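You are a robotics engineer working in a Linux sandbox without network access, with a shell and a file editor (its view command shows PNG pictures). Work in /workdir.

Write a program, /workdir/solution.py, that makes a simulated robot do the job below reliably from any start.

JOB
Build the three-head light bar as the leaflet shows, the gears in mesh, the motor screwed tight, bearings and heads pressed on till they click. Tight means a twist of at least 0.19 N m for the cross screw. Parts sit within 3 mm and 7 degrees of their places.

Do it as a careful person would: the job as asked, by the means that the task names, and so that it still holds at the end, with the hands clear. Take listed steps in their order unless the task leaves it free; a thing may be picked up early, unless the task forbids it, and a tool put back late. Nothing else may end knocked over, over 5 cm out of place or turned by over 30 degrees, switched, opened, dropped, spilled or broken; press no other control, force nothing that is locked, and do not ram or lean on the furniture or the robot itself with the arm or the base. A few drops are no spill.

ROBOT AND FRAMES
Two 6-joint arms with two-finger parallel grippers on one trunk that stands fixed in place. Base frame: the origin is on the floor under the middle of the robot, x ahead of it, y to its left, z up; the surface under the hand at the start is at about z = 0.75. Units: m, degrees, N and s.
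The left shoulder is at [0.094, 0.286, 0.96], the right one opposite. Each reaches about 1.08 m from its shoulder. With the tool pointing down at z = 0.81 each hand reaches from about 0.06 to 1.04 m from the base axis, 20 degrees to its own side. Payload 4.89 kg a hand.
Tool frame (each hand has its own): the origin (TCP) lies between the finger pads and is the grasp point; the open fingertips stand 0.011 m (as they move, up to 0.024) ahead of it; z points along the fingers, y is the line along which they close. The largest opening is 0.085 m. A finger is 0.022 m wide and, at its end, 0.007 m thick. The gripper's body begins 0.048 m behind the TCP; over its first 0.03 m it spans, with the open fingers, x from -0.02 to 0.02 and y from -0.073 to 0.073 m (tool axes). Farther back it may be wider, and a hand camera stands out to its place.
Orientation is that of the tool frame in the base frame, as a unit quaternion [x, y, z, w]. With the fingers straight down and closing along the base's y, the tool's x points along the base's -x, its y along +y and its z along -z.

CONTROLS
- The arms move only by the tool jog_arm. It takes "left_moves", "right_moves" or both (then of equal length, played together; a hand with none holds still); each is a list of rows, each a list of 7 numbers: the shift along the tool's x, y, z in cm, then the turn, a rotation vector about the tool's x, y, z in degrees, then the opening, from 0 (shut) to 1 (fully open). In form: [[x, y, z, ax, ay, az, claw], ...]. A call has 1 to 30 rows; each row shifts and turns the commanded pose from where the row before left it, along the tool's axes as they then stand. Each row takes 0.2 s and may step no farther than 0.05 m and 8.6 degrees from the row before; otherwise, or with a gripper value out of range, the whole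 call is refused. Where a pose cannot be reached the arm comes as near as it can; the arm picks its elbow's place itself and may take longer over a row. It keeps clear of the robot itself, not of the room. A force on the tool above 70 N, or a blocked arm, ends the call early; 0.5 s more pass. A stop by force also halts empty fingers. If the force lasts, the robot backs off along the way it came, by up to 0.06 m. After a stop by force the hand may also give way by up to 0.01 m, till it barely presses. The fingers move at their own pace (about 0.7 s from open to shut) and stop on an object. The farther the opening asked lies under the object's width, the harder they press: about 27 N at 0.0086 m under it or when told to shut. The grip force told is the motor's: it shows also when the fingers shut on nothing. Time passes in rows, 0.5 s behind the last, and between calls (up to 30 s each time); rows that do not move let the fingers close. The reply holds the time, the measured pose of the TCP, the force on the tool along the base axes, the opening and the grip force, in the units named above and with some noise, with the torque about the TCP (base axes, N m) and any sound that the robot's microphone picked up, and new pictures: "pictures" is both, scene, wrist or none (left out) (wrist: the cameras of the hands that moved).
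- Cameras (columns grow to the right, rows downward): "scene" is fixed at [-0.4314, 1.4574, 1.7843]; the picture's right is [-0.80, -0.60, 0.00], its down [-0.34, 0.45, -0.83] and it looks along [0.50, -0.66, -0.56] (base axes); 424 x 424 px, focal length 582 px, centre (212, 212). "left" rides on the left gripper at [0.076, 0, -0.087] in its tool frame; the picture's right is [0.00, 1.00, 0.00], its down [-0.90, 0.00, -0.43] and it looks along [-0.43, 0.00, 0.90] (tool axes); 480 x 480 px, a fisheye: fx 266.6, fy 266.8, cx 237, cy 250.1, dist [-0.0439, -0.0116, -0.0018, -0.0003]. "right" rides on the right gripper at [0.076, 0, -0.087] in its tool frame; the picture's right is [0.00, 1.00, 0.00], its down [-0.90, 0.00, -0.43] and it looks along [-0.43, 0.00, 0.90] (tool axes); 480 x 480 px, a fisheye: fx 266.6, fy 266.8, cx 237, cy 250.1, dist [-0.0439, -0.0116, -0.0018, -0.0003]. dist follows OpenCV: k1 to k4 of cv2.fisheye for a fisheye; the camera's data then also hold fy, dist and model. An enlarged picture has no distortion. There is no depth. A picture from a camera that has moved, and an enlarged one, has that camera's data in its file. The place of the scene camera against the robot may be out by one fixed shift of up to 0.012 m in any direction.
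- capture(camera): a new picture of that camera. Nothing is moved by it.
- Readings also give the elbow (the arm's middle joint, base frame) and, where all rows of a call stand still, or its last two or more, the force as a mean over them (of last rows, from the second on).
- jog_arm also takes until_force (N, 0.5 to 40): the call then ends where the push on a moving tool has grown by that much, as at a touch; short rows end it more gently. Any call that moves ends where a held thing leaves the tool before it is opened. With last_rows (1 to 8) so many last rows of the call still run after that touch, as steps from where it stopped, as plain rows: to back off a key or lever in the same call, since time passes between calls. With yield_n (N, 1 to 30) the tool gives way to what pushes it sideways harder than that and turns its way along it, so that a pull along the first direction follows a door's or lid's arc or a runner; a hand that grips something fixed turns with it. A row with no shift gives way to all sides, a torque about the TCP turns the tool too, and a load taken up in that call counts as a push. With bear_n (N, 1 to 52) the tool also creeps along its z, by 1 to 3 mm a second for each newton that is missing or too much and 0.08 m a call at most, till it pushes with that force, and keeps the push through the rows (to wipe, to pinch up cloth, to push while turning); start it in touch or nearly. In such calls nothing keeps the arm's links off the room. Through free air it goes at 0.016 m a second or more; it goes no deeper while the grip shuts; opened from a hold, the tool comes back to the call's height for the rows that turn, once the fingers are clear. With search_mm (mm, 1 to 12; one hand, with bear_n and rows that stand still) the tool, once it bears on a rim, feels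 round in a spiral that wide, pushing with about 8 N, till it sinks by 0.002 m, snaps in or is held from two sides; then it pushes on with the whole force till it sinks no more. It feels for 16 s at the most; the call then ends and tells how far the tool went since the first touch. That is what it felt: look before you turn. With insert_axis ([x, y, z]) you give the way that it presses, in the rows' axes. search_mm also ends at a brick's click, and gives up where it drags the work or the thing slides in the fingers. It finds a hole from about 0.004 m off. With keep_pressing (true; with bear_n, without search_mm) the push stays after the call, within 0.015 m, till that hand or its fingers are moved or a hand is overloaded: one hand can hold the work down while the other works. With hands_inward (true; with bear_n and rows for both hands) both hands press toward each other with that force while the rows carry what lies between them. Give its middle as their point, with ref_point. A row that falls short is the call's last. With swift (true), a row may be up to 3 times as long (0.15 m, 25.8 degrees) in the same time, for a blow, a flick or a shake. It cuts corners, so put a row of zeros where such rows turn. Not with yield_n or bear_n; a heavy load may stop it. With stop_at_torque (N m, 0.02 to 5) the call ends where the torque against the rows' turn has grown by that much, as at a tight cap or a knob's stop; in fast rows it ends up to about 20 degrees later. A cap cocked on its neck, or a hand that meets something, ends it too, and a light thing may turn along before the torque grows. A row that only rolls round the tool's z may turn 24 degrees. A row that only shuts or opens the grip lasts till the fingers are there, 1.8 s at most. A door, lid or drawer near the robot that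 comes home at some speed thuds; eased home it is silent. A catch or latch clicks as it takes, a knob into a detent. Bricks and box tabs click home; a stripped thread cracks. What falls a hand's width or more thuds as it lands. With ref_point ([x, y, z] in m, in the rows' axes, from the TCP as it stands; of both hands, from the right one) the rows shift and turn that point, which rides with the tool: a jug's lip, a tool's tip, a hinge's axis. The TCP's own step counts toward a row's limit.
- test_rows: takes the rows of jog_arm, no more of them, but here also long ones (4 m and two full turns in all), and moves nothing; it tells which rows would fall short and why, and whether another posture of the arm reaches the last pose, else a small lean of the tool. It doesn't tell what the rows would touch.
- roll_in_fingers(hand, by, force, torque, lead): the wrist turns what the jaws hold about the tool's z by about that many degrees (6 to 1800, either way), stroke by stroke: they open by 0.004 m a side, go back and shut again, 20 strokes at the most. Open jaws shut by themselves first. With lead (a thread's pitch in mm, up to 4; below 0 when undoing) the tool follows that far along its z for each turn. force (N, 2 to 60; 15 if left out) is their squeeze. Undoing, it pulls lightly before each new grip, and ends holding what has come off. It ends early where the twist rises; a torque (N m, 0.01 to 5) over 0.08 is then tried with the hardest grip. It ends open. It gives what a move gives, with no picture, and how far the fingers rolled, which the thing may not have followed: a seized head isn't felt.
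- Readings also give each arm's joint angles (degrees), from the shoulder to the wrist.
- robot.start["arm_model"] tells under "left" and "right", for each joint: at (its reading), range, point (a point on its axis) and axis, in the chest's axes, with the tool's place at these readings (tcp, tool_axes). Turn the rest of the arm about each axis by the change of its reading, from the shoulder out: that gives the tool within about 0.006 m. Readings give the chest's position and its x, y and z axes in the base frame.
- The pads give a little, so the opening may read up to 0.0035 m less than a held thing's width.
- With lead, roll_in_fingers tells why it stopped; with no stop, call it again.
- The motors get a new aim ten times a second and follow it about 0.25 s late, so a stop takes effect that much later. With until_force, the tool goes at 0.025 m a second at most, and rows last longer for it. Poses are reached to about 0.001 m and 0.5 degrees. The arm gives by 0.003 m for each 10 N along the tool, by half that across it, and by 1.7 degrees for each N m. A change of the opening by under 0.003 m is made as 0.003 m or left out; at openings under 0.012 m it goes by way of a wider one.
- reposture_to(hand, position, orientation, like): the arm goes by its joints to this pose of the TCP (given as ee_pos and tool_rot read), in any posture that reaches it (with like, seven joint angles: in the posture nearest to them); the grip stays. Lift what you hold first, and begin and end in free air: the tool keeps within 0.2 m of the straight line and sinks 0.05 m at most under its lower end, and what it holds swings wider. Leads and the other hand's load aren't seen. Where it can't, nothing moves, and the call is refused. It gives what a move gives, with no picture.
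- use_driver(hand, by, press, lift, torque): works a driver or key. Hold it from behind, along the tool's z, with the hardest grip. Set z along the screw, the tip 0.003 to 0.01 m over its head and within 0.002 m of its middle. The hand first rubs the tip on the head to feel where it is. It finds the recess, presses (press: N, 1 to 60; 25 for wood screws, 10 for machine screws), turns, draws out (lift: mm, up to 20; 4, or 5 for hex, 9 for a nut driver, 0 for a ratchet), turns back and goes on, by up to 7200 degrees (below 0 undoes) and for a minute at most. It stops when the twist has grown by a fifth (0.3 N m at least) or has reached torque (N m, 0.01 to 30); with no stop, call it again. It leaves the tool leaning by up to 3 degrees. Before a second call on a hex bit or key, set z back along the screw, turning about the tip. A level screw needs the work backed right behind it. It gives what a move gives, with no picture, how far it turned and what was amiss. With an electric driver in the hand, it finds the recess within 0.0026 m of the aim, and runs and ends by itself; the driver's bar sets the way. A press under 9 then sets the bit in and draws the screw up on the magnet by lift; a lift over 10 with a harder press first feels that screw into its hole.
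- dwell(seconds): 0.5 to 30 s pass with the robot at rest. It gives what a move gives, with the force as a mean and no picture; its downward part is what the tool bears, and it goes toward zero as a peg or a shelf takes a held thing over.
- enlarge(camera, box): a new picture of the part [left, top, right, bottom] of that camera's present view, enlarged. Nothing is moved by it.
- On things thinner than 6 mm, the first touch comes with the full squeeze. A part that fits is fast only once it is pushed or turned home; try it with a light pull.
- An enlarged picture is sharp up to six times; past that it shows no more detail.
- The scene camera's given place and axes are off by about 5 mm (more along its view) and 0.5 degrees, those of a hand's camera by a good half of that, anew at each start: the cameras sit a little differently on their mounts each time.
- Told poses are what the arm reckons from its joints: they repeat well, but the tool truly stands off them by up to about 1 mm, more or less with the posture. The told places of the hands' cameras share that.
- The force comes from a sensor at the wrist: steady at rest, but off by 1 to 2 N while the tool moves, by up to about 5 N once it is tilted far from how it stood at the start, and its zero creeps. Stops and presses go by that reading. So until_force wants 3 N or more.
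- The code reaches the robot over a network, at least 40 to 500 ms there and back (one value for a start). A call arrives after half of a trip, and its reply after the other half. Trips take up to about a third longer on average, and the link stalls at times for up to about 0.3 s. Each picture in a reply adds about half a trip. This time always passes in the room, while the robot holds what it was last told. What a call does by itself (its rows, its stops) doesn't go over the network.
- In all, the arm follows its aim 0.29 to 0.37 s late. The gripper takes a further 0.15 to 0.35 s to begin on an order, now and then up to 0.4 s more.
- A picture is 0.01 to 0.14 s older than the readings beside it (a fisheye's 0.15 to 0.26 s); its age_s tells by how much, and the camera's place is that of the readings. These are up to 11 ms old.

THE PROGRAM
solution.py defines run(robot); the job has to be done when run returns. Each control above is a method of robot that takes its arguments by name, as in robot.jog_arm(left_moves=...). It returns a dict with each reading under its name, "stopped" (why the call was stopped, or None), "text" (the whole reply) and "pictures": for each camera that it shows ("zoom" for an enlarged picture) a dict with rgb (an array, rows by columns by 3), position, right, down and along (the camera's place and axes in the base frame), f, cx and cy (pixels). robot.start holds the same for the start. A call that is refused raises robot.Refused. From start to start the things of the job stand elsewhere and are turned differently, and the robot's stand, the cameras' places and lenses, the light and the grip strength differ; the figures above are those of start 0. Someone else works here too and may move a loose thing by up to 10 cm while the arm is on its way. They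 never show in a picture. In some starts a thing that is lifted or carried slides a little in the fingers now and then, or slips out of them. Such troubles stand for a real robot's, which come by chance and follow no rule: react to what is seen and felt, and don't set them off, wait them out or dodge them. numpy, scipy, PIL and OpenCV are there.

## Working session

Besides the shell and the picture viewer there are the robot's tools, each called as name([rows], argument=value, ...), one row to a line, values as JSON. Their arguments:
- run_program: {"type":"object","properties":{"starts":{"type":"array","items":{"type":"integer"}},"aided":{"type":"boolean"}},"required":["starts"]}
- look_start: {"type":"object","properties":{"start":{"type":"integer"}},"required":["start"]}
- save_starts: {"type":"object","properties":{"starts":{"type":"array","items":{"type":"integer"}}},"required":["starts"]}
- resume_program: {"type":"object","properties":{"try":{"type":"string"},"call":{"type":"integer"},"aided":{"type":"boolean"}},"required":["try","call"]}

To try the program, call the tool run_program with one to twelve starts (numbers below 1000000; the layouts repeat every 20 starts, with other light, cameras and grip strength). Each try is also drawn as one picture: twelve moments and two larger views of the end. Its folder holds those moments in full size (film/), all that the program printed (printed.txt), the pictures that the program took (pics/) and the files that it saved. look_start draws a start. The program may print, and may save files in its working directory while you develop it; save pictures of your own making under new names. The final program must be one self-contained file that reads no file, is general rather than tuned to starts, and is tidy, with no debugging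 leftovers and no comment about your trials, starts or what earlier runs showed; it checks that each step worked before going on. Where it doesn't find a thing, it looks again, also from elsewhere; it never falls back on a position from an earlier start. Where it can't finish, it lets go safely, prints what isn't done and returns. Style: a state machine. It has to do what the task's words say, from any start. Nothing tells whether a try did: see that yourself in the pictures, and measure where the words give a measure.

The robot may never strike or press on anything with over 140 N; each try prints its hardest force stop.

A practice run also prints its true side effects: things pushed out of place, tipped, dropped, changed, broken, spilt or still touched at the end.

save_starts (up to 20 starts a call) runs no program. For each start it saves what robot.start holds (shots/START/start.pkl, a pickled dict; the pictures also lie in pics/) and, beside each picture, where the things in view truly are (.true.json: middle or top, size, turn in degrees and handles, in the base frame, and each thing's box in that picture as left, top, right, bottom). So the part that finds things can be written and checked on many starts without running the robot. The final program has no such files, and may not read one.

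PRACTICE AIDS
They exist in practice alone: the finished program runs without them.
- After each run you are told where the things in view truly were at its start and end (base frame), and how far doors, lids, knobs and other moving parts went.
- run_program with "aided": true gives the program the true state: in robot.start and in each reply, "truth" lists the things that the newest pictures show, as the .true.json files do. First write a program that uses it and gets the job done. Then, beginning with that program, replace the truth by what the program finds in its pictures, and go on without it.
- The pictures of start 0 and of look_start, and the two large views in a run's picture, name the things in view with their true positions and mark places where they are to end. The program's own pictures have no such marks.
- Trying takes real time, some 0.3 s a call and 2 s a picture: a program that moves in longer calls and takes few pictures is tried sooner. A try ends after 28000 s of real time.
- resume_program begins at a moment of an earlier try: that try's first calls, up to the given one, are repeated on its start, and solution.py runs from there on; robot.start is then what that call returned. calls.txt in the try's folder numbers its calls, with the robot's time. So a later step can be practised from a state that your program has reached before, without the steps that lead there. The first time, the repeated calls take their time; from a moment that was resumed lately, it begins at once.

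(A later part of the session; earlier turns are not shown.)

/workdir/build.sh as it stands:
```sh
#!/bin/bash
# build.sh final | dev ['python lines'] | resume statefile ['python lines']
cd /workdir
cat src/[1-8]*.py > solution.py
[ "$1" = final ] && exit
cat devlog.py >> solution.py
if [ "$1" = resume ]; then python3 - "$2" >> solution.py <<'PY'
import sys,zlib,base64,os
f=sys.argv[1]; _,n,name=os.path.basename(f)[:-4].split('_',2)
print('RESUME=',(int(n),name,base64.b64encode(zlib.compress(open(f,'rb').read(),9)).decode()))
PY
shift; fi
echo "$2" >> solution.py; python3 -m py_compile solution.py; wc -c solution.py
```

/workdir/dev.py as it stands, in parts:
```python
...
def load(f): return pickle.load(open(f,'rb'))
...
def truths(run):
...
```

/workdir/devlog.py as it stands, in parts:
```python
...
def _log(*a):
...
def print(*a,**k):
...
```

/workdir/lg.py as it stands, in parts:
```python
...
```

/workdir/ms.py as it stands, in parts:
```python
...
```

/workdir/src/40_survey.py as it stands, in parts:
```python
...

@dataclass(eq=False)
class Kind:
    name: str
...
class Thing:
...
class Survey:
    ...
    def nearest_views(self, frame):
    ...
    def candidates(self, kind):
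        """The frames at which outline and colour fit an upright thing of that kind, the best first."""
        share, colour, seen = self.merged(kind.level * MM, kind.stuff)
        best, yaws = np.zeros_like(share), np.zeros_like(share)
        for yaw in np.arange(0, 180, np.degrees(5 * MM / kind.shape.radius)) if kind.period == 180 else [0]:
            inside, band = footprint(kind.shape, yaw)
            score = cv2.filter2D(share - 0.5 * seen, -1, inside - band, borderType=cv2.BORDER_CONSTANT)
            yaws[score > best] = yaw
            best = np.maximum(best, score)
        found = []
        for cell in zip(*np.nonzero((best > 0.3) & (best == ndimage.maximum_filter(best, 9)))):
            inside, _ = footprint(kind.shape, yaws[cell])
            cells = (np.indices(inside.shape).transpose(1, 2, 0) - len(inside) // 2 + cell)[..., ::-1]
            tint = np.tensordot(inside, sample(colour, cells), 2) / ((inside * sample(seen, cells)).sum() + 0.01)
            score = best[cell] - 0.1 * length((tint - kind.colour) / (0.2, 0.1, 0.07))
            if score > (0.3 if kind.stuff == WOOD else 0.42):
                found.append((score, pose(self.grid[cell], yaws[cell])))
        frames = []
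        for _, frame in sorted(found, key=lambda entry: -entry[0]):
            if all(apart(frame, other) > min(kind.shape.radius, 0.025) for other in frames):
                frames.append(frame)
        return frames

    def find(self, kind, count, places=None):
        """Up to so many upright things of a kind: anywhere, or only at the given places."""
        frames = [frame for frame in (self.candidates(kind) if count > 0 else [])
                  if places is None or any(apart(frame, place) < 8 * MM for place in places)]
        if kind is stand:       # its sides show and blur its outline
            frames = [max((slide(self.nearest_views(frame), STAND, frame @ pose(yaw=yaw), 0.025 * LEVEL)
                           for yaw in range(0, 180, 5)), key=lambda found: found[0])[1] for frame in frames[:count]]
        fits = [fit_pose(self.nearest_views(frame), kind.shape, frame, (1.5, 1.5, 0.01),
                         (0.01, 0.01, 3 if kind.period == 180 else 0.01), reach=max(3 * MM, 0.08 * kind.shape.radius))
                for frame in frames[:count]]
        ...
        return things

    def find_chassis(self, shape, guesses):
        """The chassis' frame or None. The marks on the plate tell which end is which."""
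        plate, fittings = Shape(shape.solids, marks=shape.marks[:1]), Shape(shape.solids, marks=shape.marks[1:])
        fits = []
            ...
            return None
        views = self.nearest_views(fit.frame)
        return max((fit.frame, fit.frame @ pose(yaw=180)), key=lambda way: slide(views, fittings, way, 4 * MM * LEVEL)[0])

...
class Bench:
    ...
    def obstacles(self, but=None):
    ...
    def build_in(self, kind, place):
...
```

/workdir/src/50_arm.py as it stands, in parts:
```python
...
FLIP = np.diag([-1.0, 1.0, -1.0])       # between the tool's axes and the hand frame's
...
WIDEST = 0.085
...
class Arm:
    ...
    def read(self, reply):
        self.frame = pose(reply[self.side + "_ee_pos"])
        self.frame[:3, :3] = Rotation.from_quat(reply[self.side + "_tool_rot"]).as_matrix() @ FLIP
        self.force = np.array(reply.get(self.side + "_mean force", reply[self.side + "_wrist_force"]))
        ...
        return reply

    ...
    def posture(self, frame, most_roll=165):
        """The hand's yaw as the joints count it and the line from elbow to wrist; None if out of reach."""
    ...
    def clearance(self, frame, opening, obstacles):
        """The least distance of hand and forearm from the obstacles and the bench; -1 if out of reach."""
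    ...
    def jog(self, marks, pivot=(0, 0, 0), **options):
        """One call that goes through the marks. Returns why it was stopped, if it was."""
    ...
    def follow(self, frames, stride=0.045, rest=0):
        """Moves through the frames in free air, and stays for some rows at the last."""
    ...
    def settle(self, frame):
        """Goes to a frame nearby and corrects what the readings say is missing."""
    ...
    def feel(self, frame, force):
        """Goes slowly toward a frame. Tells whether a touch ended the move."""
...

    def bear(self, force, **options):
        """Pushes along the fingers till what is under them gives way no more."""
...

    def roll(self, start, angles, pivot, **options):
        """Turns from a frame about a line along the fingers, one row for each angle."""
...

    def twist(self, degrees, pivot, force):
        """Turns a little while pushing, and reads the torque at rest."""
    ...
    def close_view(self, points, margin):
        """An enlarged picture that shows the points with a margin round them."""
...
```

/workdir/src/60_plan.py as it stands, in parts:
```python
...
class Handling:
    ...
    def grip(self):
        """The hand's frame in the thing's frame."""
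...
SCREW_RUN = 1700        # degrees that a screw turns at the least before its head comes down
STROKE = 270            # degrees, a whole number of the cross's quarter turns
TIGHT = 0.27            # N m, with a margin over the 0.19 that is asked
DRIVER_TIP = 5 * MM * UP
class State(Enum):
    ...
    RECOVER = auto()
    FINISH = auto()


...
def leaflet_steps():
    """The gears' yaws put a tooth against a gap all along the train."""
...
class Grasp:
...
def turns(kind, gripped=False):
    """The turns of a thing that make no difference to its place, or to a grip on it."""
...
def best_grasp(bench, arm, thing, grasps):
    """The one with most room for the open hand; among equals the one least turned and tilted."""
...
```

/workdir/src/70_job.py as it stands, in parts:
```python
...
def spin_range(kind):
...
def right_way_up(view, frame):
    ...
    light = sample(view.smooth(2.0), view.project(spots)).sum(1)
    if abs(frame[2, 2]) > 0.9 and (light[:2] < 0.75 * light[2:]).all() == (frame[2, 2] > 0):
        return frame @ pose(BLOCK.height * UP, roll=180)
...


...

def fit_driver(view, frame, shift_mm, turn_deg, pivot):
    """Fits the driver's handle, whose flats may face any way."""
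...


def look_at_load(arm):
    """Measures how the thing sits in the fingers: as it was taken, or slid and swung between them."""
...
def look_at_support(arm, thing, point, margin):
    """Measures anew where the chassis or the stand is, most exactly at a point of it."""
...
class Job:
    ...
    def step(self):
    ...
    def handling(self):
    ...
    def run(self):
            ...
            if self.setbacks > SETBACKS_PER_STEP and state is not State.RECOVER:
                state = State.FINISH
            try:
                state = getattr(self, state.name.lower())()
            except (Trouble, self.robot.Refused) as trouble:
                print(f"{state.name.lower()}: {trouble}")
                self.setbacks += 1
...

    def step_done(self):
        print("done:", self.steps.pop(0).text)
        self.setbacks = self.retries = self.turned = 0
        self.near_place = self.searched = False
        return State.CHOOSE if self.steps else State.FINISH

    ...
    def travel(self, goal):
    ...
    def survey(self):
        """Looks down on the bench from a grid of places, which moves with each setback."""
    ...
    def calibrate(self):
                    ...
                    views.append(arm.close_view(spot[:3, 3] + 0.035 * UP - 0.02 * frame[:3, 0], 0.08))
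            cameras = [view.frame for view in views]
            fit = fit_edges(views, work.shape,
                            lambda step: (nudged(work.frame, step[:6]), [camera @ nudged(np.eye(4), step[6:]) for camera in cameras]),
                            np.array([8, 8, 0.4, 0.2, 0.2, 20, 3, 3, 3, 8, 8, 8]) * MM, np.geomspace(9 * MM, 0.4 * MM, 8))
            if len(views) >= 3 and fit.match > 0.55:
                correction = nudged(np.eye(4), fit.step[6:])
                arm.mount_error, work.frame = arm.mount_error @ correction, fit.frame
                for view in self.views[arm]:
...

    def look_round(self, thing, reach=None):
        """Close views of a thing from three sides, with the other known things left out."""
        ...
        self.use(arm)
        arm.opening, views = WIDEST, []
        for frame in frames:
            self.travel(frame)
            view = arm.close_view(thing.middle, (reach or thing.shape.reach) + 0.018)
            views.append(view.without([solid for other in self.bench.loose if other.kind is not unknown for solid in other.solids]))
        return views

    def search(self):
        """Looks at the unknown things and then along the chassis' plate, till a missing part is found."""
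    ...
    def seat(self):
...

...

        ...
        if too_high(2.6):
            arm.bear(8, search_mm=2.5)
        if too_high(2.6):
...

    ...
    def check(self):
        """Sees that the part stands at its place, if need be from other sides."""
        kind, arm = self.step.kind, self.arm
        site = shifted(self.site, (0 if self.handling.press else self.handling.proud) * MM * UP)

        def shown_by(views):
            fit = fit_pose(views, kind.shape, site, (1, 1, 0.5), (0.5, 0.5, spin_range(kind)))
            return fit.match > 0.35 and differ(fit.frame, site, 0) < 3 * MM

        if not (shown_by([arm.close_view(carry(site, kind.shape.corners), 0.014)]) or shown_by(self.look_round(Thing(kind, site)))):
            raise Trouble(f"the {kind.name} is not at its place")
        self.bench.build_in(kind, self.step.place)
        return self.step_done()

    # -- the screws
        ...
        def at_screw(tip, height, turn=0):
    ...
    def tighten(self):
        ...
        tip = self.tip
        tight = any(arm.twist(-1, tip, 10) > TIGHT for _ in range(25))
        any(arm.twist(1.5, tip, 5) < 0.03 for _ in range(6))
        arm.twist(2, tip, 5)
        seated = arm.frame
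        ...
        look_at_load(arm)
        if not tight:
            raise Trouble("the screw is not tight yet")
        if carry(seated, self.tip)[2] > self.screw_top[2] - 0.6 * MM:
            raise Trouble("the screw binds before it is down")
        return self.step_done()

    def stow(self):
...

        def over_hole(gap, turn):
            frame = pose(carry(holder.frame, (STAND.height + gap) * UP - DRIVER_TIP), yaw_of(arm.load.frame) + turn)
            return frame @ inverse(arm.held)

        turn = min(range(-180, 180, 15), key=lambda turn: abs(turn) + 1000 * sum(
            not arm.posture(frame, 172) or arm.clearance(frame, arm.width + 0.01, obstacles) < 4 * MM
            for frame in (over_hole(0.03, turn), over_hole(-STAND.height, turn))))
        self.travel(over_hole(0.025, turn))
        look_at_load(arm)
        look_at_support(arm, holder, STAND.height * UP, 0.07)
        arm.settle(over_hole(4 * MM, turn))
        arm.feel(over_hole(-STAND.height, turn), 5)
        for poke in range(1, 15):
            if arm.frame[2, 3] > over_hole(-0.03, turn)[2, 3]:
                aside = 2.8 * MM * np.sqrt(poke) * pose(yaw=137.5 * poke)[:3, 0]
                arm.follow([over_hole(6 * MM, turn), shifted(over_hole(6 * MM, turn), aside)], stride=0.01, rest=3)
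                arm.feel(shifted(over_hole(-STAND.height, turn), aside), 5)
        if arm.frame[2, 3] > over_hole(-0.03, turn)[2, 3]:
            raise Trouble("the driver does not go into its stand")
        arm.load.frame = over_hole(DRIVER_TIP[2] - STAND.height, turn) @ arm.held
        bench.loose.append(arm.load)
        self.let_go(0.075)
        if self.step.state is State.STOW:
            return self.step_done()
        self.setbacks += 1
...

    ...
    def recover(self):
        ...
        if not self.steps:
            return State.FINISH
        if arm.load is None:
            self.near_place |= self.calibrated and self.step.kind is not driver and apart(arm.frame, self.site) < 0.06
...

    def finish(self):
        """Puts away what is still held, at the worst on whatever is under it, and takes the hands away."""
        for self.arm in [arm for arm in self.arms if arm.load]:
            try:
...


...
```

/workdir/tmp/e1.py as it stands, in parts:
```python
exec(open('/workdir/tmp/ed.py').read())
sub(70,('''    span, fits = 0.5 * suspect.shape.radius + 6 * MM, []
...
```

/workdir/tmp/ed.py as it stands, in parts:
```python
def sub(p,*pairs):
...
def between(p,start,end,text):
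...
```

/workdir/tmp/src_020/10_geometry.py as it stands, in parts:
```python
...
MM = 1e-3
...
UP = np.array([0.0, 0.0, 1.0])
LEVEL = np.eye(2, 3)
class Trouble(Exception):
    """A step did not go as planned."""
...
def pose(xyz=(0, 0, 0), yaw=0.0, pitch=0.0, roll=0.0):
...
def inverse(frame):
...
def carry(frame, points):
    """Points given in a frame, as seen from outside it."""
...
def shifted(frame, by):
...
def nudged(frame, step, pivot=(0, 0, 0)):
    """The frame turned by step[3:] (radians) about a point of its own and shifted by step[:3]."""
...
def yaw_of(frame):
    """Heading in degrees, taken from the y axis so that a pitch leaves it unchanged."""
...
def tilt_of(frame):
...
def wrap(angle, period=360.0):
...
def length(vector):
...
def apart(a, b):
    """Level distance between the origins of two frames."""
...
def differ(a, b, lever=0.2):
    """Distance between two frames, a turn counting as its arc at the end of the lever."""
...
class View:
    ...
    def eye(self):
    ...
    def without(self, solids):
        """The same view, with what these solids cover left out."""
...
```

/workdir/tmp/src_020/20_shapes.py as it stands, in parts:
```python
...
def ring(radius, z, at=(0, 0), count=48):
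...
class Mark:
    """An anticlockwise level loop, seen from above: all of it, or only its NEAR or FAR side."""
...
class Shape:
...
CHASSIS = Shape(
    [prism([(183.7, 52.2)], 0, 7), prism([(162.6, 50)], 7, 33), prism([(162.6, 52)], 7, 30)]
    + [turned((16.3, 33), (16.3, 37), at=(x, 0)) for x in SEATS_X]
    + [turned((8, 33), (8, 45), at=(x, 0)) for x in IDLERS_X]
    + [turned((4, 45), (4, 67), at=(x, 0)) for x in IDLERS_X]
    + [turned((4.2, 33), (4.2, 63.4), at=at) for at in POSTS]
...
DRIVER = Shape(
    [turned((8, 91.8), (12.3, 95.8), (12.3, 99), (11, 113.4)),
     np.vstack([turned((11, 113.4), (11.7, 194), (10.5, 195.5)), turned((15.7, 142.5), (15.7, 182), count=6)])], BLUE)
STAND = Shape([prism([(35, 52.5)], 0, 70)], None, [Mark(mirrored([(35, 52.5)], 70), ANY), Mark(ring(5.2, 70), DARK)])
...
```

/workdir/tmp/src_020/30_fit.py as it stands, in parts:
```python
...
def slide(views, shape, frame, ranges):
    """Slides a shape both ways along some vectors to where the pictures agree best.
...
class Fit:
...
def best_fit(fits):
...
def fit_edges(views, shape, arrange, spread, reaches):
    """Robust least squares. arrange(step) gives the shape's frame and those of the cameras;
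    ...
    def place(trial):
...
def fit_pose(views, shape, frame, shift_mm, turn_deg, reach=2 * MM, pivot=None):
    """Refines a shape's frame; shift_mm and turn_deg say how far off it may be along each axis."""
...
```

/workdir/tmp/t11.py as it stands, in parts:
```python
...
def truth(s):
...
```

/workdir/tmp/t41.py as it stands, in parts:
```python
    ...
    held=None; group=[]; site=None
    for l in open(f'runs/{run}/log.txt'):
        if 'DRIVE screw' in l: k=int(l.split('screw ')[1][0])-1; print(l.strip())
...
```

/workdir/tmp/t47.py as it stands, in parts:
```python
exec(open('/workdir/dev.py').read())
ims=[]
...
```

```bash
cd /workdir && for s in 23 24 26 27; do echo "== $s"; python3 lg.py 21.$s | grep "SEAT" | grep "{b" | sed 's/ F \[[^]]*\]//g; s/ w 0.[0-9]*//g' | cut -c1-230; python3 lg.py 21.$s | grep "STOW" | cut -c1-200|head -2; python3 lg.py 21.$s | grep PRESS | grep -v "snap" | cut -c1-150; done; python3 ms.py 21
```

```text
== 23
214 SEAT idler 2 | {u: 5} [596.8 -59.9 847.5] TOUCH | {b: 8} [596.6 -59.8 842. ] | {b: 8} [596.6 -59.9 834.9] | {b: 8} [596.8 -59.8 828.1] | {b: 8} [596.8 -59.8 828.1]
257 SEAT sleeve 2 | {u: 5} [631. 139.9 829.2] TOUCH | {b: 8} [631. 139.8 823.3] | {b: 8} [631.2 140. 817.9] | {b: 8} [631.3 140. 813. ] | {b: 8} [631.2 140.1 811.9]
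299 SEAT screw 1 | {u: 5} [556.7 139. 842.6] TOUCH | {b: 8} [556.7 138.8 838.4] | {b: 8} [556.7 138.8 838.4]
322 SEAT screw 2 | {u: 5} [630.4 140. 842.4] TOUCH | {b: 8} [630.6 140. 837.7]
567 SEAT head 1 | {u: 5} [594.7 96.2 893.1] TOUCH | {b: 8} [594.9 95.9 892.3] | {b: 12} [595.4 95.9 890.3]
595 SEAT head 2 | {u: 5} [595.6 -8.5 893.4] TOUCH | {b: 8} [595.6 -8.2 892.4] | {b: 12} [595.6 -8.4 890.3]
622 SEAT head 3 | {u: 5} [598.1 -111. 892.4] TOUCH | {b: 8} [598.3 -111. 892. ] | {b: 12} [598. -110.4 890.3]
511 STOW driver back in its stand <196/6 DRI m0.81 [1.6 0.7 -168.7]> <201 STA m0.96 [731.3 -210.2 749.9]> | {u: 5} [731.1 -210.4 972.9] F [1.0,-0.1,2.5] w 0.0267 TOUCH | {u: 5} [729.2 -208.2 973.2] F 
547 STOW driver back in its stand <204/6 DRI m0.92 [1.7 0.6 -168.7]> <208 STA m0.96 [732.3 -211.9 750.2]> | {u: 5} [731.6 -211.6 919.2] F [2.1,-0.3,1.8] w 0.0267 TOUCH
704 PRESS end block 1 | {u: 4} [631.3 184.3 820.2] F [1.9,-1.1,2.0] w 0.0116 TOUCH
725 PRESS end block 2 | {u: 4} [635. -162.8 820. ] F [1.5,0.0,1.9] w 0.0119 TOUCH
== 24
95 SEAT bearing 2 | {u: 5} [555.8 165.9 811.9] TOUCH | {b: 8} [555.5 166. 811.6]
240 SEAT sleeve 1 | {u: 5} [512.6 312.3 841.8] TOUCH | {b: 8} [512.7 312.3 841.8] | {b: 12} [514.1 312.2 828.8] | {b: 12} [514. 312.3 813.9] | {b: 12} [513.8 312.3 811.7]
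530 SEAT head 1 | {u: 5} [551.9 269.4 892.7] TOUCH | {b: 8} [551.9 269.5 892.3] | {b: 12} [551.9 269.8 890.8]
555 SEAT head 2 | {u: 5} [553.8 166.3 893.5] TOUCH | {b: 8} [554. 166.6 892.8] | {b: 12} [553.9 166.3 890.9]
581 SEAT head 3 | {u: 5} [558.1 62.9 893.1] TOUCH | {b: 8} [558.4 62.9 891.9] | {b: 12} [558.4 62.9 890.5]
511 STOW driver back in its stand <189/6 DRI m0.91 [1.3 0.5 -161.8]> <195 STA m0.97 [702.9 -24. 749.7]> | {u: 5} [702.8 -23.2 911.3] F [0.4,-1.1,0.5] w 0.0269 TOUCH
609 PRESS end block 1 | {u: 4} [587. 359.1 820. ] F [0.5,0.2,0.7] w 0.0116 TOUCH
633 PRESS end block 2 | {u: 4} [598.8 10.9 820.7] F [-1.3,0.3,0.2] w 0.0116 TOUCH
== 26
66 SEAT bearing 1 | {u: 5} [595.9 135.3 812.8] TOUCH | {b: 8} [595.2 135.6 812.1]
256 SEAT sleeve 2 | {u: 5} [632.1 179.9 834.8] TOUCH | {b: 8} [632.1 179.8 828.8] | {b: 8} [631.9 180. 823. ] | {b: 8} [632. 179.7 817.5] | {b: 8} [631.9 180.2 812.1]
540 SEAT head 1 | {u: 5} [595.5 135.2 893.3] TOUCH | {b: 8} [595.4 135.1 892. ] | {b: 12} [595.5 135.3 890.1]
566 SEAT head 2 | {u: 5} [594.5 32.5 893. ] TOUCH | {b: 8} [594.5 32.2 891.6] | {b: 8} [594.6 32.2 890.7]
592 SEAT head 3 | {u: 5} [593.7 -70.8 894. ] TOUCH | {b: 8} [593.9 -71.2 892.2] | {b: 8} [593.7 -71.4 891.8]
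521 STOW driver back in its stand <189/6 DRI m0.59 [-0.2 0.6 -169.2]> <195 STA m0.96 [729.7 -244.6 749.6]> | {u: 5} [730.3 -244.9 919.5] F [0.7,0.4,0.0] w 0.0268 TOUCH
624 PRESS end block 1 | {u: 4} [633.4 224. 820.5] F [0.0,-0.3,1.6] w 0.0117 TOUCH
649 PRESS end block 2 | {u: 4} [633.6 -123.6 820.2] F [-0.5,0.0,0.7] w 0.0117 TOUCH
== 27
116 SEAT bearing 3 | {u: 5} [537.6 428.6 812.6] TOUCH | {b: 8} [537.8 428.3 810.6]
516 SEAT head 1 | {u: 5} [529.1 221.9 893.8] TOUCH | {b: 8} [529.4 221.6 891.8]
538 SEAT head 2 | {u: 5} [533.6 325.1 894.3] TOUCH | {b: 8} [533.7 325. 893. ] | {b: 12} [533.9 325.2 891.4]
563 SEAT head 3 | {u: 5} [536.7 428.1 892.9] TOUCH | {b: 8} [537.4 428.2 890.9]
497 STOW driver back in its stand <195/6 DRI m0.98 [1.7 0. -168.8]> <201 STA m0.97 [712.1 -23.8 749.6]> | {u: 5} [712.6 -22.8 918.6] F [0.0,-0.7,0.5] w 0.0267 TOUCH
588 PRESS end block 1 | {u: 4} [562.1 131.3 819.9] F [0.5,-0.6,1.0] w 0.0119 TOUCH
610 PRESS end block 2 | {u: 4} [578.6 478.6 819.7] F [0.6,-1.9,1.0] w 0.0119 TOUCH
ALIGN    BEARING  n 13 med 0.92 low 0.88(21.23:7) 0.88(21.26:7) 0.89(21.26:17)
ALIGN    BLOCK    n 11 med 0.94 low 0.55(21.23:233) 0.85(21.27:219) 0.92(21.26:213)
ALIGN    CHASSIS  n  7 med 0.87 low 0.80(21.23:8) 0.82(21.26:8) 0.87(21.24:8)
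ALIGN    HEAD     n 12 med 0.82 low 0.79(21.26:198) 0.80(21.24:203) 0.81(21.23:215)
ALIGN    IDLER    n  8 med 0.99 low 0.97(21.24:37) 0.97(21.24:42) 0.98(21.26:37)
ALIGN    MOTOR    n  5 med 0.81 low 0.78(21.24:56) 0.81(21.23:57) 0.81(21.27:56)
ALIGN    SCREW    n  8 med 0.82 low 0.77(21.26:62) 0.79(21.23:62) 0.81(21.27:67)
ALIGN    SLEEVE   n 10 med 0.93 low 0.90(21.26:46) 0.91(21.5:22) 0.92(21.26:52)
ALIGN    SPINDLE  n 13 med 0.91 low 0.83(21.24:22) 0.85(21.27:27) 0.87(21.24:32)
ALIGN    work     n 73 med 0.96 low 0.67(21.23:13) 0.69(21.26:13) 0.69(21.27:13)
CHECK    BEARING  n 13 med 0.89 low 0.89(21.23:14) 0.89(21.23:19) 0.89(21.23:9)
CHECK    BLOCK    n 11 med 0.90 low 0.59(21.24:220) 0.78(21.2:32) 0.79(21.0:17)
CHECK    HEAD     n 12 med 0.83 low 0.78(21.24:205) 0.78(21.26:210) 0.80(21.23:223)
CHECK    IDLER    n  8 med 0.90 low 0.87(21.24:44) 0.88(21.23:44) 0.89(21.24:39)
CHECK    MOTOR    n  5 med 0.84 low 0.81(21.27:59) 0.83(21.26:59) 0.84(21.5:34)
CHECK    SCREW    n  8 med 0.73 low 0.67(21.24:64) 0.69(21.26:64) 0.69(21.27:69)
CHECK    SLEEVE   n 10 med 0.73 low 0.49(21.26:49) 0.59(21.24:49) 0.67(21.26:54)
CHECK    SPINDLE  n 13 med 0.95 low 0.90(21.23:29) 0.91(21.26:29) 0.93(21.24:29)
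DRIVE    DRIVER   n 70 med 0.98 low 0.81(21.27:76) 0.89(21.26:73) 0.90(21.23:73)
DRIVE    work     n  8 med 0.99 low 0.99(21.23:140) 0.99(21.23:79) 0.99(21.24:140)
FETCH    BEARING  n 13 med 0.99 low 0.94(21.24:10) 0.96(21.5:8) 0.98(21.24:5)
FETCH    BLOCK    n 20 med 0.83 low 0.50(21.2:26) 0.63(21.23:226) 0.67(21.0:11)
FETCH    DRIVER   n  6 med 0.76 low 0.68(21.23:71) 0.70(21.24:72) 0.74(21.19:6)
FETCH    HEAD     n 12 med 0.86 low 0.79(21.26:196) 0.83(21.23:209) 0.83(21.27:202)
FETCH    IDLER    n  8 med 0.99 low 0.99(21.23:35) 0.99(21.23:40) 0.99(21.24:35)
FETCH    MOTOR    n  6 med 0.70 low 0.65(21.26:55) 0.68(21.27:55) 0.70(21.24:55)
FETCH    SCREW    n  8 med 0.76 low 0.73(21.23:60) 0.73(21.23:65) 0.74(21.27:60)
FETCH    SLEEVE   n 10 med 0.99 low 0.98(21.5:25) 0.99(21.23:45) 0.99(21.23:50)
FETCH    SPINDLE  n 14 med 0.87 low 0.64(21.23:20) 0.69(21.27:25) 0.80(21.24:25)
SEARCH   BLOCK    n  1 med 0.71 low 0.71(21.2:18)
SEARCH   DRIVER   n  1 med 0.83 low 0.83(21.19:10)
STOW     DRIVER   n  6 med 0.91 low 0.59(21.26:189) 0.81(21.23:196) 0.91(21.19:18)
STOW     STAND    n  6 med 0.96 low 0.91(21.19:21) 0.96(21.23:201) 0.96(21.23:208)
TIGHTEN  DRIVER   n  8 med 0.98 low 0.92(21.24:186) 0.95(21.27:192) 0.98(21.23:131)
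```

```bash
cd /workdir && cat > tmp/t51.py <<'E'
exec(open('/workdir/dev.py').read())
import re,collections
S=collections.defaultdict(list)
for run in [f.split('/')[1] for r in sys.argv[1:] for f in glob.glob(f'runs/{r}_*/truth.pkl')]:
    T={c:n[1] for c,t,n,L in truths(run) if isinstance(n,tuple)}
    lines=open(f'runs/{run}/log.txt').read().split('\n')
    for i,l in enumerate(lines):
        if m:=re.match(r'.* FETCH .* (left|right) ',l): side=m[1]
        if m:=re.match(r'\[(\d+) t\d+\] SEAT (\w+)',l):
            cs=[]
            for k in lines[i+1:]:
                if '{' not in k: break
                cs.append(int(re.match(r'\[(\d+)',k)[1]))
            if not cs or any(c not in T for c in (cs[0]-1,cs[-1])): continue
            def H(c):
                F=pose(T[c][side+'_ee_pos']); F[:3,:3]=Rotation.from_quat(T[c][side+'_tool_rot']).as_matrix()@FLIP; return F
            chk=next((k for k in lines[i:i+25] if 'CHECK' in k),None)
            if not chk: continue
            D=load(glob.glob(f"runs/{run}/{re.search(r'fit ([0-9]+)',lines[lines.index(chk,i)+1])[1]}_*")[0])
            A=H(cs[0]-1); S[m[2]].append([*(inverse(A)@H(cs[0]))[:2,3]*1000,*(inverse(A)@H(cs[-1]))[:2,3]*1000,*(inverse(A)@D['frame'])[:2,3]*1000,cs[0]-1-int(m[1])])
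np.set_printoptions(precision=2)
for k,v in S.items(): v=np.array(v); print(f'{k:8s}',len(v),'mean',v.mean(0),'sd',v.std(0))
E
python3 tmp/t51.py 018 019 020 021
```

```text
Traceback (most recent call last):
  File "/workdir/tmp/t51.py", line 20, in <module>
    A=H(cs[0]-1); S[m[2]].append([*(inverse(A)@H(cs[0]))[:2,3]*1000,*(inverse(A)@H(cs[-1]))[:2,3]*1000,*(inverse(A)@D['frame'])[:2,3]*1000,cs[0]-1-int(m[1])])
  File "/workdir/tmp/t51.py", line 16, in H
    F=pose(T[c][side+'_ee_pos']); F[:3,:3]=Rotation.from_quat(T[c][side+'_tool_rot']).as_matrix()@FLIP; return F
           ~~~~^^^^^^^^^^^^^^^^
KeyError: 'left_ee_pos'
```

```bash
cd /workdir && python3 - <<'E'
exec(open('/workdir/dev.py').read())
T=truths('021_start24'); print(len(T),[(c,n[0],len(n[1])) for c,t,n,L in T[225:245]])
E
sed -i 's/if isinstance(n,tuple)}/if isinstance(n,tuple) and "left_ee_pos" in n[1]}/' tmp/t51.py; python3 tmp/t51.py 019 020 021
```

```text
641 [(226, 'jog_arm', 6), (227, 'jog_arm', 6), (228, 'jog_arm', 6), (229, 'jog_arm', 6), (230, 'enlarge', 0), (231, 'jog_arm', 6), (232, 'capture', 0), (233, 'enlarge', 0), (234, 'jog_arm', 6), (235, 'jog_arm', 6), (236, 'jog_arm', 6), (237, 'jog_arm', 6), (238, 'jog_arm', 6), (239, 'enlarge', 0), (240, 'enlarge', 0), (241, 'jog_arm', 6), (242, 'jog_arm', 6), (243, 'jog_arm', 6), (244, 'jog_arm', 6), (245, 'jog_arm', 6)]
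sleeve   16 mean [ 0.15 -0.05  0.39 -0.01  0.49 -0.15  2.5 ] sd [0.39 0.21 0.35 0.3  0.65 0.46 0.79]
motor    8 mean [-0.04 -0.02 -0.04 -0.02  0.08  0.12  2.  ] sd [0.19 0.35 0.19 0.35 0.35 0.31 1.  ]
screw    14 mean [ 0.11 -0.04  0.13 -0.02  0.06 -0.02  2.43] sd [0.43 0.5  0.41 0.48 0.6  0.7  0.9 ]
end      16 mean [  5.42  -0.01   5.46  -0.   -18.09  -0.05   2.19] sd [0.65 0.36 0.62 0.35 1.1  0.88 0.95]
bearing  14 mean [-0.07 -0.14 -0.12 -0.13 -0.29 -0.09  2.29] sd [0.38 0.26 0.34 0.34 0.62 0.45 0.88]
spindle  14 mean [-0.13 -0.04 -0.13 -0.04 -0.24 -0.03  2.36] sd [0.29 0.27 0.29 0.27 0.53 0.43 0.89]
head     13 mean [ 0.18 -0.03  0.4  -0.08  0.62  0.05  2.  ] sd [0.33 0.28 0.3  0.37 0.67 0.53 0.96]
idler    9 mean [0.12 0.23 0.07 0.23 0.02 0.18 1.22] sd [0.21 0.24 0.17 0.24 0.35 0.36 0.63]
```

```bash
cd /workdir && cat > tmp/e2.py <<'E'
exec(open('/workdir/tmp/ed.py').read())
between(50,'    def bear(self','    def roll(self','''    def bear(self, force):
        """Pushes along the fingers till what is under them clicks or gives way no more."""
        for _ in range(4):
            clicks = self.clicks
            self.jog([self.aim] * 4, bear_n=force)
            if self.clicks > clicks or self.force[2] > 0.6 * force:
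                break

    def feel_round(self, force, width_mm):
        """Pushes straight down and feels round in a spiral till what is held sinks."""
        self.jog([self.aim] * 4, bear_n=force, search_mm=width_mm, insert_axis=(-FLIP @ self.aim[2, :3]).tolist())

''')
sub(70,('arm.bear(8, search_mm=2.5)','arm.feel_round(8, 2.5)'),('0.75 * light[2:]','0.5 * light[2:]'),
('''        kind, arm = self.step.kind, self.arm
        site = shifted(self.site, (0 if self.handling.press else self.handling.proud) * MM * UP)

        def shown_by(views):
            fit = fit_pose(views, kind.shape, site, (1, 1, 0.5), (0.5, 0.5, spin_range(kind)))
            return fit.match > 0.35 and differ(fit.frame, site, 0) < 3 * MM

        if not (shown_by([arm.close_view(carry(site, kind.shape.corners), 0.014)]) or shown_by(self.look_round(Thing(kind, site)))):
            raise Trouble(f"the {kind.name} is not at its place")
        self.bench.build_in(kind, self.step.place)
        return self.step_done()
''','''        kind, arm = self.step.kind, self.arm
        site = shifted(self.site, (0 if self.handling.press else self.handling.proud) * MM * UP)
        view = arm.close_view(carry(site, kind.shape.corners), 0.014)
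        if not (stands_at([view], kind, site) or stands_at(self.look_round(Thing(kind, site)), kind, site)):
            raise Trouble(f"the {kind.name} is not at its place")
        self.bench.build_in(kind, self.step.place)
        return self.step_done("(it clicked)" if arm.clicks else "")
'''),
('''def fit_driver(view,''','''def stands_at(views, kind, site):
    fit = fit_pose(views, kind.shape, site, (1, 1, 0.5), (0.5, 0.5, spin_range(kind)))
    return fit.match > 0.35 and differ(fit.frame, site, 0) < 3 * MM


def fit_driver(view,'''),
('''    def step_done(self):
        print("done:", self.steps.pop(0).text)''','''    def step_done(self, remark=""):
        print("done:", self.steps.pop(0).text, remark)'''),
('return State.CHOOSE if self.steps else State.FINISH','return State.CHOOSE if self.steps else State.REVIEW'),
('''        tight = any(arm.twist(-1, tip, 10) > TIGHT for _ in range(25))
        any(arm.twist(1.5, tip, 5) < 0.03 for _ in range(6))
''','''        for _ in range(25):
            if (twist := arm.twist(-1, tip, 10)) > TIGHT:
                break
        for _ in range(6):
            if arm.twist(1.5, tip, 5) < 0.03:
                break
'''),('        if not tight:\n','        if twist <= TIGHT:\n'),
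('''            raise Trouble("the screw binds before it is down")
        return self.step_done()''','''            raise Trouble("the screw binds before it is down")
        return self.step_done(f"({twist:.2f} N m)")'''),
('''    def finish(self):
        """Puts away what is still held, at the worst on whatever is under it, and takes the hands away."""
''','''    def review(self):
        """Takes the hand well clear and sees from there that the topmost parts are still in their places."""
        arm, work = self.arm, self.bench.work
        arm.opening = WIDEST
        self.travel(pose(work.frame[:3, 3] + 0.36 * UP, wrap(yaw_of(work.frame) + 90, 180)))
        views = [arm.close_view(carry(work.frame, work.shape.corners), 0.01)]
        self.steps = [step for step in leaflet_steps()
                      if step.kind in (head, block) and not stands_at(views, step.kind, work.frame @ step.place)]
        return None

    def give_up(self):
        """Puts away what is still held, at the worst on whatever is under it, and takes the hands away."""
'''),
('''                state = State.FINISH
''','''                state = State.GIVE_UP
'''),('''            return State.FINISH
''','''            return State.GIVE_UP
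'''))
sub(60,('''    FINISH = auto()
''','''    REVIEW = auto()
    GIVE_UP = auto()
'''))
between(70,'        def over_hole(gap, turn):','        arm.load.frame = over_hole(','''        def over_hole(gap, turn):
            frame = pose(carry(holder.frame, (STAND.height + gap) * UP - DRIVER_TIP), yaw_of(arm.load.frame) + turn)
            return frame @ inverse(shifted(arm.held, self.bit_offset))

        def depth():
            return over_hole(0, turn)[2, 3] - arm.frame[2, 3]

        turn = min(range(-180, 180, 15), key=lambda turn: abs(turn) + 1000 * sum(
            not arm.posture(frame, 172) or arm.clearance(frame, arm.width + 0.01, obstacles) < 4 * MM
            for frame in (over_hole(0.03, turn), over_hole(-STAND.height, turn))))
        self.travel(over_hole(0.025, turn))
        look_at_load(arm)
        look_at_support(arm, holder, STAND.height * UP, 0.07)
        for poke in range(12):
            arm.settle(shifted(over_hole(5 * MM, turn), 3.5 * MM * np.sqrt(poke) * pose(yaw=137.5 * poke)[:3, 0]))
            arm.feel(shifted(arm.aim, (depth() - STAND.height) * UP), 5)
            if 5 * MM < depth() < 0.03:         # the tip is in, but the shaft's shoulder rests on the rim
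                arm.feel_round(5, 5)
            if depth() > 0.03:
                break
            arm.follow([shifted(arm.aim, (depth() + 5 * MM) * UP)], stride=0.01)
        else:
            raise Trouble("the driver does not go into its stand")
''')
E
cat tmp/ed.py; python3 tmp/e2.py; cat src/[1-8]*.py | awk 'length>120' | wc -l; awk 'length>120 {print FILENAME": "$0}' src/*.py | sed 's/^src.\(..\)[a-z_.]*:/\1/'
```

```text
def sub(p,*pairs):
    p=__import__('glob').glob(f'/workdir/src/{p}*.py')[0] if isinstance(p,int) else p
    s=open(p).read()
    for a,b in pairs:
        assert a in s,a
        s=s.replace(a,b)
    open(p,'w').write(s)
def between(p,start,end,text):
    p=__import__('glob').glob(f'/workdir/src/{p}*.py')[0] if isinstance(p,int) else p
    s=open(p).read(); a=s.index(start); b=s.index(end,a+1) if end else len(s)
    open(p,'w').write(s[:a]+text+s[b:])
24
20     ANY, [Mark(ring(7.95, 45), DARK), Mark(ring(4.05, 45), BRIGHT)] + [Mark(ring(4.55, 18.7, (0, y)), ANY) for _, y in POSTS])
40     rgb -= cv2.GaussianBlur(rgb * weight[..., None], (0, 0), 25) / (cv2.GaussianBlur(weight, (0, 0), 25)[..., None] + 0.02)
40         for frame in guesses + [frame @ pose((x, 0, 0)) for frame in self.candidates(chassis)[:1] for x in (0, -0.03, 0.03)]:
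40         return max((fit.frame, fit.frame @ pose(yaw=180)), key=lambda way: slide(views, fittings, way, 4 * MM * LEVEL)[0])
40                 small.append(Thing(unknown, pose(middle), Shape([np.vstack([outline, outline + min(size, 0.06) * UP])])))
40         frame = survey.find_chassis(self.work.shape, [self.work.frame]) if self.work else survey.find_chassis(CHASSIS, [])
40         return np.vstack([np.zeros((0, 3)), *self.clutter, *(carry(thing.frame, thing.shape.points) for thing in things)])
60     return best_grasp(bench, arm, thing, [Grasp(arm, thing, thing.frame @ turn @ handling.grip(), handling.width * MM, None)
60     costs = np.linalg.norm(spots - arm.frame[:3, 3], axis=1) + 10 * np.maximum(0.05 - free, 0) + 10 * np.maximum(off_range, 0)
60         frames = [shifted(frame, max(BENCH_Z + 2.5 * MM - height_of_hand(frame, arm.width), 0) * UP) for frame in frames]
60             below = np.linalg.norm((obstacles - (frame @ arm.held)[:3, 3])[:, :2], axis=1) < arm.load.shape.radius + 0.03
60     for share in np.linspace(0, 1, 2 + int(max(apart(start, goal) / 0.04, abs(turn) / 8, 7 * length(leans[1] - leans[0])))):
60         frame = pose(spot, yaw_of(start) + share * turn) @ nudged(np.eye(4), np.r_[0, 0, 0, leans[0] + share * (leans[1] - leans[0])])
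60         tries = (lifted(shifted(frame, aside * outward), share in (0, 1)) for aside in (0, 0.03, -0.03, 0.07, -0.07, -0.12, -0.2))
70     spins = np.linspace(-0.5, 0.5, 8, endpoint=False) * (kind.period if kind.period < 90 else 20) if kind.period else [0]
70     return max((slide(views, kind.shape, frame @ pose(yaw=spin), ranges) for spin in spins), key=lambda found: found[0])[1]
70         guesses = sorted((slide(views, kind.shape, frame, span * LEVEL) for frame in frames), key=lambda guess: -guess[0])
70             frame = max((slide(views, kind.shape, nudged(frame, np.r_[0, 0, 0, 0, 0, turn], kind.shape.middle), 4 * MM * LEVEL)
70     return best_fit(fit_pose([view], DRIVER, frame @ pose(yaw=spin), shift_mm, (*turn_deg, 8), reach=6 * MM, pivot=pivot)
70                             lambda step: (nudged(work.frame, step[:6]), [camera @ nudged(np.eye(4), step[6:]) for camera in cameras]),
70                             np.array([8, 8, 0.4, 0.2, 0.2, 20, 3, 3, 3, 8, 8, 8]) * MM, np.geomspace(9 * MM, 0.4 * MM, 8))
70             views.append(view.without([solid for other in self.bench.loose if other.kind is not unknown for solid in other.solids]))
70             for angles in [np.linspace(0, -STROKE, 14)] if self.turned < SCREW_RUN else [np.linspace(0, -STROKE / 4, 28)] * 4:
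70             arm.roll(at_screw(tip, place[2] + 7 * MM, -STROKE), [3, 3, *np.linspace(3, STROKE, 14), STROKE, STROKE], tip)
```

```bash
cd /workdir && cat > tmp/e3.py <<'E'
exec(open('/workdir/tmp/ed.py').read())
sub(20,('''BRIGHT)] + [Mark(ring(4.55, 18.7''','''BRIGHT)]
    + [Mark(ring(4.55, 18.7'''))
sub(30,('''@dataclass
class Fit:''','''def best_slide(views, shape, frames, ranges):
    """The best frame that sliding finds from any of these."""
    return max((slide(views, shape, frame, ranges) for frame in frames), key=lambda found: found[0])[1]


@dataclass
class Fit:'''))
sub(40,('''    rgb -= cv2.GaussianBlur(rgb * weight[..., None], (0, 0), 25) / (cv2.GaussianBlur(weight, (0, 0), 25)[..., None] + 0.02)
''','''    nearby = cv2.GaussianBlur(rgb * weight[..., None], (0, 0), 25)
    rgb -= nearby / (cv2.GaussianBlur(weight, (0, 0), 25)[..., None] + 0.02)
'''),
('''        for frame in guesses + [frame @ pose((x, 0, 0)) for frame in self.candidates(chassis)[:1] for x in (0, -0.03, 0.03)]:
''','''        found = [frame @ pose((x, 0, 0)) for frame in self.candidates(chassis)[:1] for x in (0, -0.03, 0.03)]
        for frame in ([known.frame] if known else []) + found:
'''),
('''    def find_chassis(self, shape, guesses):
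        """The chassis' frame or None. The marks on the plate tell which end is which."""
''','''    def find_chassis(self, known):
        """The chassis' frame or None. The marks on the plate tell which end is which."""
        shape = known.shape if known else CHASSIS
'''),
('survey.find_chassis(self.work.shape, [self.work.frame]) if self.work else survey.find_chassis(CHASSIS, [])','survey.find_chassis(self.work)'),
('''        views = self.nearest_views(fit.frame)
        return max((fit.frame, fit.frame @ pose(yaw=180)), key''','''        views, ways = self.nearest_views(fit.frame), (fit.frame, fit.frame @ pose(yaw=180))
        return max(ways, key'''),
('''                small.append(Thing(unknown, pose(middle), Shape([np.vstack([outline, outline + min(size, 0.06) * UP])])))
''','''                solid = np.vstack([outline, outline + min(size, 0.06) * UP])
                small.append(Thing(unknown, pose(middle), Shape([solid])))
'''),
('''        return np.vstack([np.zeros((0, 3)), *self.clutter, *(carry(thing.frame, thing.shape.points) for thing in things)])
''','''        points = [carry(thing.frame, thing.shape.points) for thing in things]
        return np.vstack([np.zeros((0, 3)), *self.clutter, *points])
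'''),
('''            frames = [max((slide(self.nearest_views(frame), STAND, frame @ pose(yaw=yaw), 0.025 * LEVEL)
                           for yaw in range(0, 180, 5)), key=lambda found: found[0])[1] for frame in frames[:count]]
''','''            frames = [best_slide(self.nearest_views(frame), STAND, [frame @ pose(yaw=yaw) for yaw in range(0, 180, 5)],
                                 0.025 * LEVEL) for frame in frames[:count]]
'''))
sub(60,('''    return best_grasp(bench, arm, thing, [Grasp(arm, thing, thing.frame @ turn @ handling.grip(), handling.width * MM, None)
                                          for turn in turns(thing.kind, True) if tilt_of(thing.frame) < 35])
''','''    return best_grasp(bench, arm, thing, [
        Grasp(arm, thing, thing.frame @ turn @ handling.grip(), handling.width * MM, None)
        for turn in turns(thing.kind, True) if tilt_of(thing.frame) < 35])
'''),
(''' + 10 * np.maximum(0.05 - free, 0) + 10 * np.maximum(off_range, 0)
    costs += 100 * (free < 0.01)
''',''' + 10 * np.maximum(off_range, 0)
    costs += 10 * np.maximum(0.05 - free, 0) + 100 * (free < 0.01)
'''),
('''arm.width), 0) * UP) for frame in frames]''','''arm.width), 0) * UP)
                  for frame in frames]'''),
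('''            below = np.linalg.norm((obstacles - (frame @ arm.held)[:3, 3])[:, :2], axis=1) < arm.load.shape.radius + 0.03
            needed = obstacles[below, 2]''','''            off = np.linalg.norm((obstacles - (frame @ arm.held)[:3, 3])[:, :2], axis=1)
            needed = obstacles[off < arm.load.shape.radius + 0.03, 2]'''),
('''    frames = []
    for share in np.linspace(0, 1, 2 + int(max(apart(start, goal) / 0.04, abs(turn) / 8, 7 * length(leans[1] - leans[0])))):
''','''    frames = []
    count = 2 + int(max(apart(start, goal) / 0.04, abs(turn) / 8, 7 * length(leans[1] - leans[0])))
    for share in np.linspace(0, 1, count):
'''),
('''        frame = pose(spot, yaw_of(start) + share * turn) @ nudged(np.eye(4), np.r_[0, 0, 0, leans[0] + share * (leans[1] - leans[0])])
''','''        lean = leans[0] + share * (leans[1] - leans[0])
        frame = pose(spot, yaw_of(start) + share * turn) @ nudged(np.eye(4), np.r_[0, 0, 0, lean])
'''),
('''share in (0, 1)) for aside''','''share in (0, 1))
                 for aside'''))
sub(70,('''    spins = np.linspace(-0.5, 0.5, 8, endpoint=False) * (kind.period if kind.period < 90 else 20) if kind.period else [0]
    return max((slide(views, kind.shape, frame @ pose(yaw=spin), ranges) for spin in spins), key=lambda found: found[0])[1]
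''','''    spins = np.unique(np.arange(-4, 4) / 8 * min(kind.period, 20))
    return best_slide(views, kind.shape, [frame @ pose(yaw=spin) for spin in spins], ranges)
'''),
('''        guesses = sorted((slide(views, kind.shape, frame, span * LEVEL) for frame in frames), key=lambda guess: -guess[0])
        for _, frame in guesses[:4]:
            frame = max((slide(views, kind.shape, nudged(frame, np.r_[0, 0, 0, 0, 0, turn], kind.shape.middle), 4 * MM * LEVEL)
                         for turn in np.radians([-4, -2, 0, 2, 4])), key=lambda guess: guess[0])[1]
''','''        guesses = [slide(views, kind.shape, frame, span * LEVEL) for frame in frames]
        for _, frame in sorted(guesses, key=lambda guess: -guess[0])[:4]:
            frames = [nudged(frame, np.radians([0, 0, 0, 0, 0, turn]), kind.shape.middle) for turn in range(-4, 5, 2)]
            frame = best_slide(views, kind.shape, frames, 4 * MM * LEVEL)
'''),
('''    return best_fit(fit_pose([view], DRIVER, frame @ pose(yaw=spin), shift_mm, (*turn_deg, 8), reach=6 * MM, pivot=pivot)
''','''    return best_fit(fit_pose([view], DRIVER, frame @ pose(yaw=spin), shift_mm, (*turn_deg, 8), 6 * MM, pivot)
'''),
('''            cameras = [view.frame for view in views]
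            fit = fit_edges(views, work.shape,
                            lambda step: (nudged(work.frame, step[:6]), [camera @ nudged(np.eye(4), step[6:]) for camera in cameras]),
                            np.array([8, 8, 0.4, 0.2, 0.2, 20, 3, 3, 3, 8, 8, 8]) * MM, np.geomspace(9 * MM, 0.4 * MM, 8))
            if len(views) >= 3 and fit.match > 0.55:
                correction = nudged(np.eye(4), fit.step[6:])
''','''            fit, correction = fit_with_mount(views, work)
            if len(views) >= 3 and fit.match > 0.55:
'''),
('''def stands_at(''','''def fit_with_mount(views, thing):
    """Fits a thing together with the error of the camera's mount, which all the views share."""
    cameras = [view.frame for view in views]

    def arrange(step):
        return nudged(thing.frame, step[:6]), [camera @ nudged(np.eye(4), step[6:]) for camera in cameras]

    spread = np.array([8, 8, 0.4, 0.2, 0.2, 20, 3, 3, 3, 8, 8, 8]) * MM
    fit = fit_edges(views, thing.shape, arrange, spread, np.geomspace(9 * MM, 0.4 * MM, 8))
    return fit, nudged(np.eye(4), fit.step[6:])


def stands_at('''),
('''        arm.opening, views = WIDEST, []
''','''        arm.opening, views = WIDEST, []
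        known = [solid for other in self.bench.loose if other.kind is not unknown for solid in other.solids]
'''),
('''            view = arm.close_view(thing.middle, (reach or thing.shape.reach) + 0.018)
            views.append(view.without([solid for other in self.bench.loose if other.kind is not unknown for solid in other.solids]))
''','''            views.append(arm.close_view(thing.middle, (reach or thing.shape.reach) + 0.018).without(known))
'''),
('''            for angles in [np.linspace(0, -STROKE, 14)] if self.turned < SCREW_RUN else [np.linspace(0, -STROKE / 4, 28)] * 4:
''','''            calls, rows = (1, 14) if self.turned < SCREW_RUN else (4, 28)
            angles = np.linspace(0, -STROKE / calls, rows)
            for _ in range(calls):
'''),
('''            arm.roll(at_screw(tip, place[2] + 7 * MM, -STROKE), [3, 3, *np.linspace(3, STROKE, 14), STROKE, STROKE], tip)
''','''            back = [3, 3, *np.linspace(3, STROKE, 14), STROKE, STROKE]
            arm.roll(at_screw(tip, place[2] + 7 * MM, -STROKE), back, tip)
'''),
('''            except (Trouble, self.robot.Refused) as trouble:
                print(f"{state''','''            except Exception as trouble:        # a failed check, a refused call or a picture that makes no sense
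                print(f"{state'''))
E
python3 tmp/e3.py; awk 'length>120 {print FILENAME": "$0}' src/*.py; python3 tmp/t40.py 2 driver head; python3 sv.py 21.23:4r; python3 -m pyflakes --version 2>&1 | head -1
cat > tmp/x4.py <<'E'
_stow=Job.stow
def _stow2(job):
    if _N.get('offs'): job.bit_offset=np.array([*_N['offs'].pop(0),0])*MM; _log('offset',job.bit_offset*1000)
    return _stow(job)
Job.stow=_stow2
_cal3=Job.calibrate
def _cal4(job):
    r=_cal3(job)
    if abs(job.robot.start['left_ee_pos'][0]-.5958)+abs(job.robot.start['left_ee_pos'][1]-.3261)<.002:
        _N['offs']=[(2,0),(0,3),(-3,-2),(7,0),(0,0)]; job.steps=[s for s in job.steps if s.state is State.STOW]*5
    return r
Job.calibrate=_cal4
E
./build.sh dev "$(cat tmp/x3.py tmp/x4.py)
PLANS={(0.5572,0.2724):([(spindle,25,0,.02),(spindle,80,0,.005)],['bearing 1','bearing 2','bearing 3','spindle 1','spindle 2','spindle 3'])}"
```

```text
head 90 0 0.2s t40>50 f0 | t35>55 f0
head 180 0 0.9s t45>45 t45>45 f0 | t45>45 t45>45 f0
driver 0 88 0.1s s0>0 t40 | t45
22 [7415]
python3.13: No module named pyflakes
103399 solution.py
```

```bash
cd /workdir && sed -i 's|np.arange(-4, 4) / 8 \* min(kind.period, 20))|np.arange(-4, 4) / 8 * (kind.period if kind.period < 90 else 20))|' src/70_job.py && ./build.sh dev "$(cat tmp/x3.py tmp/x4.py)
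PLANS={(0.5572,0.2724):([(spindle,25,0,.02),(spindle,80,0,.005)],['bearing 1','bearing 2','bearing 3','spindle 1','spindle 2','spindle 3'])}"; df -h /workdir | tail -1
```

```text
103420 solution.py
/dev/vda        252G  6.3G   75G   8% /
```

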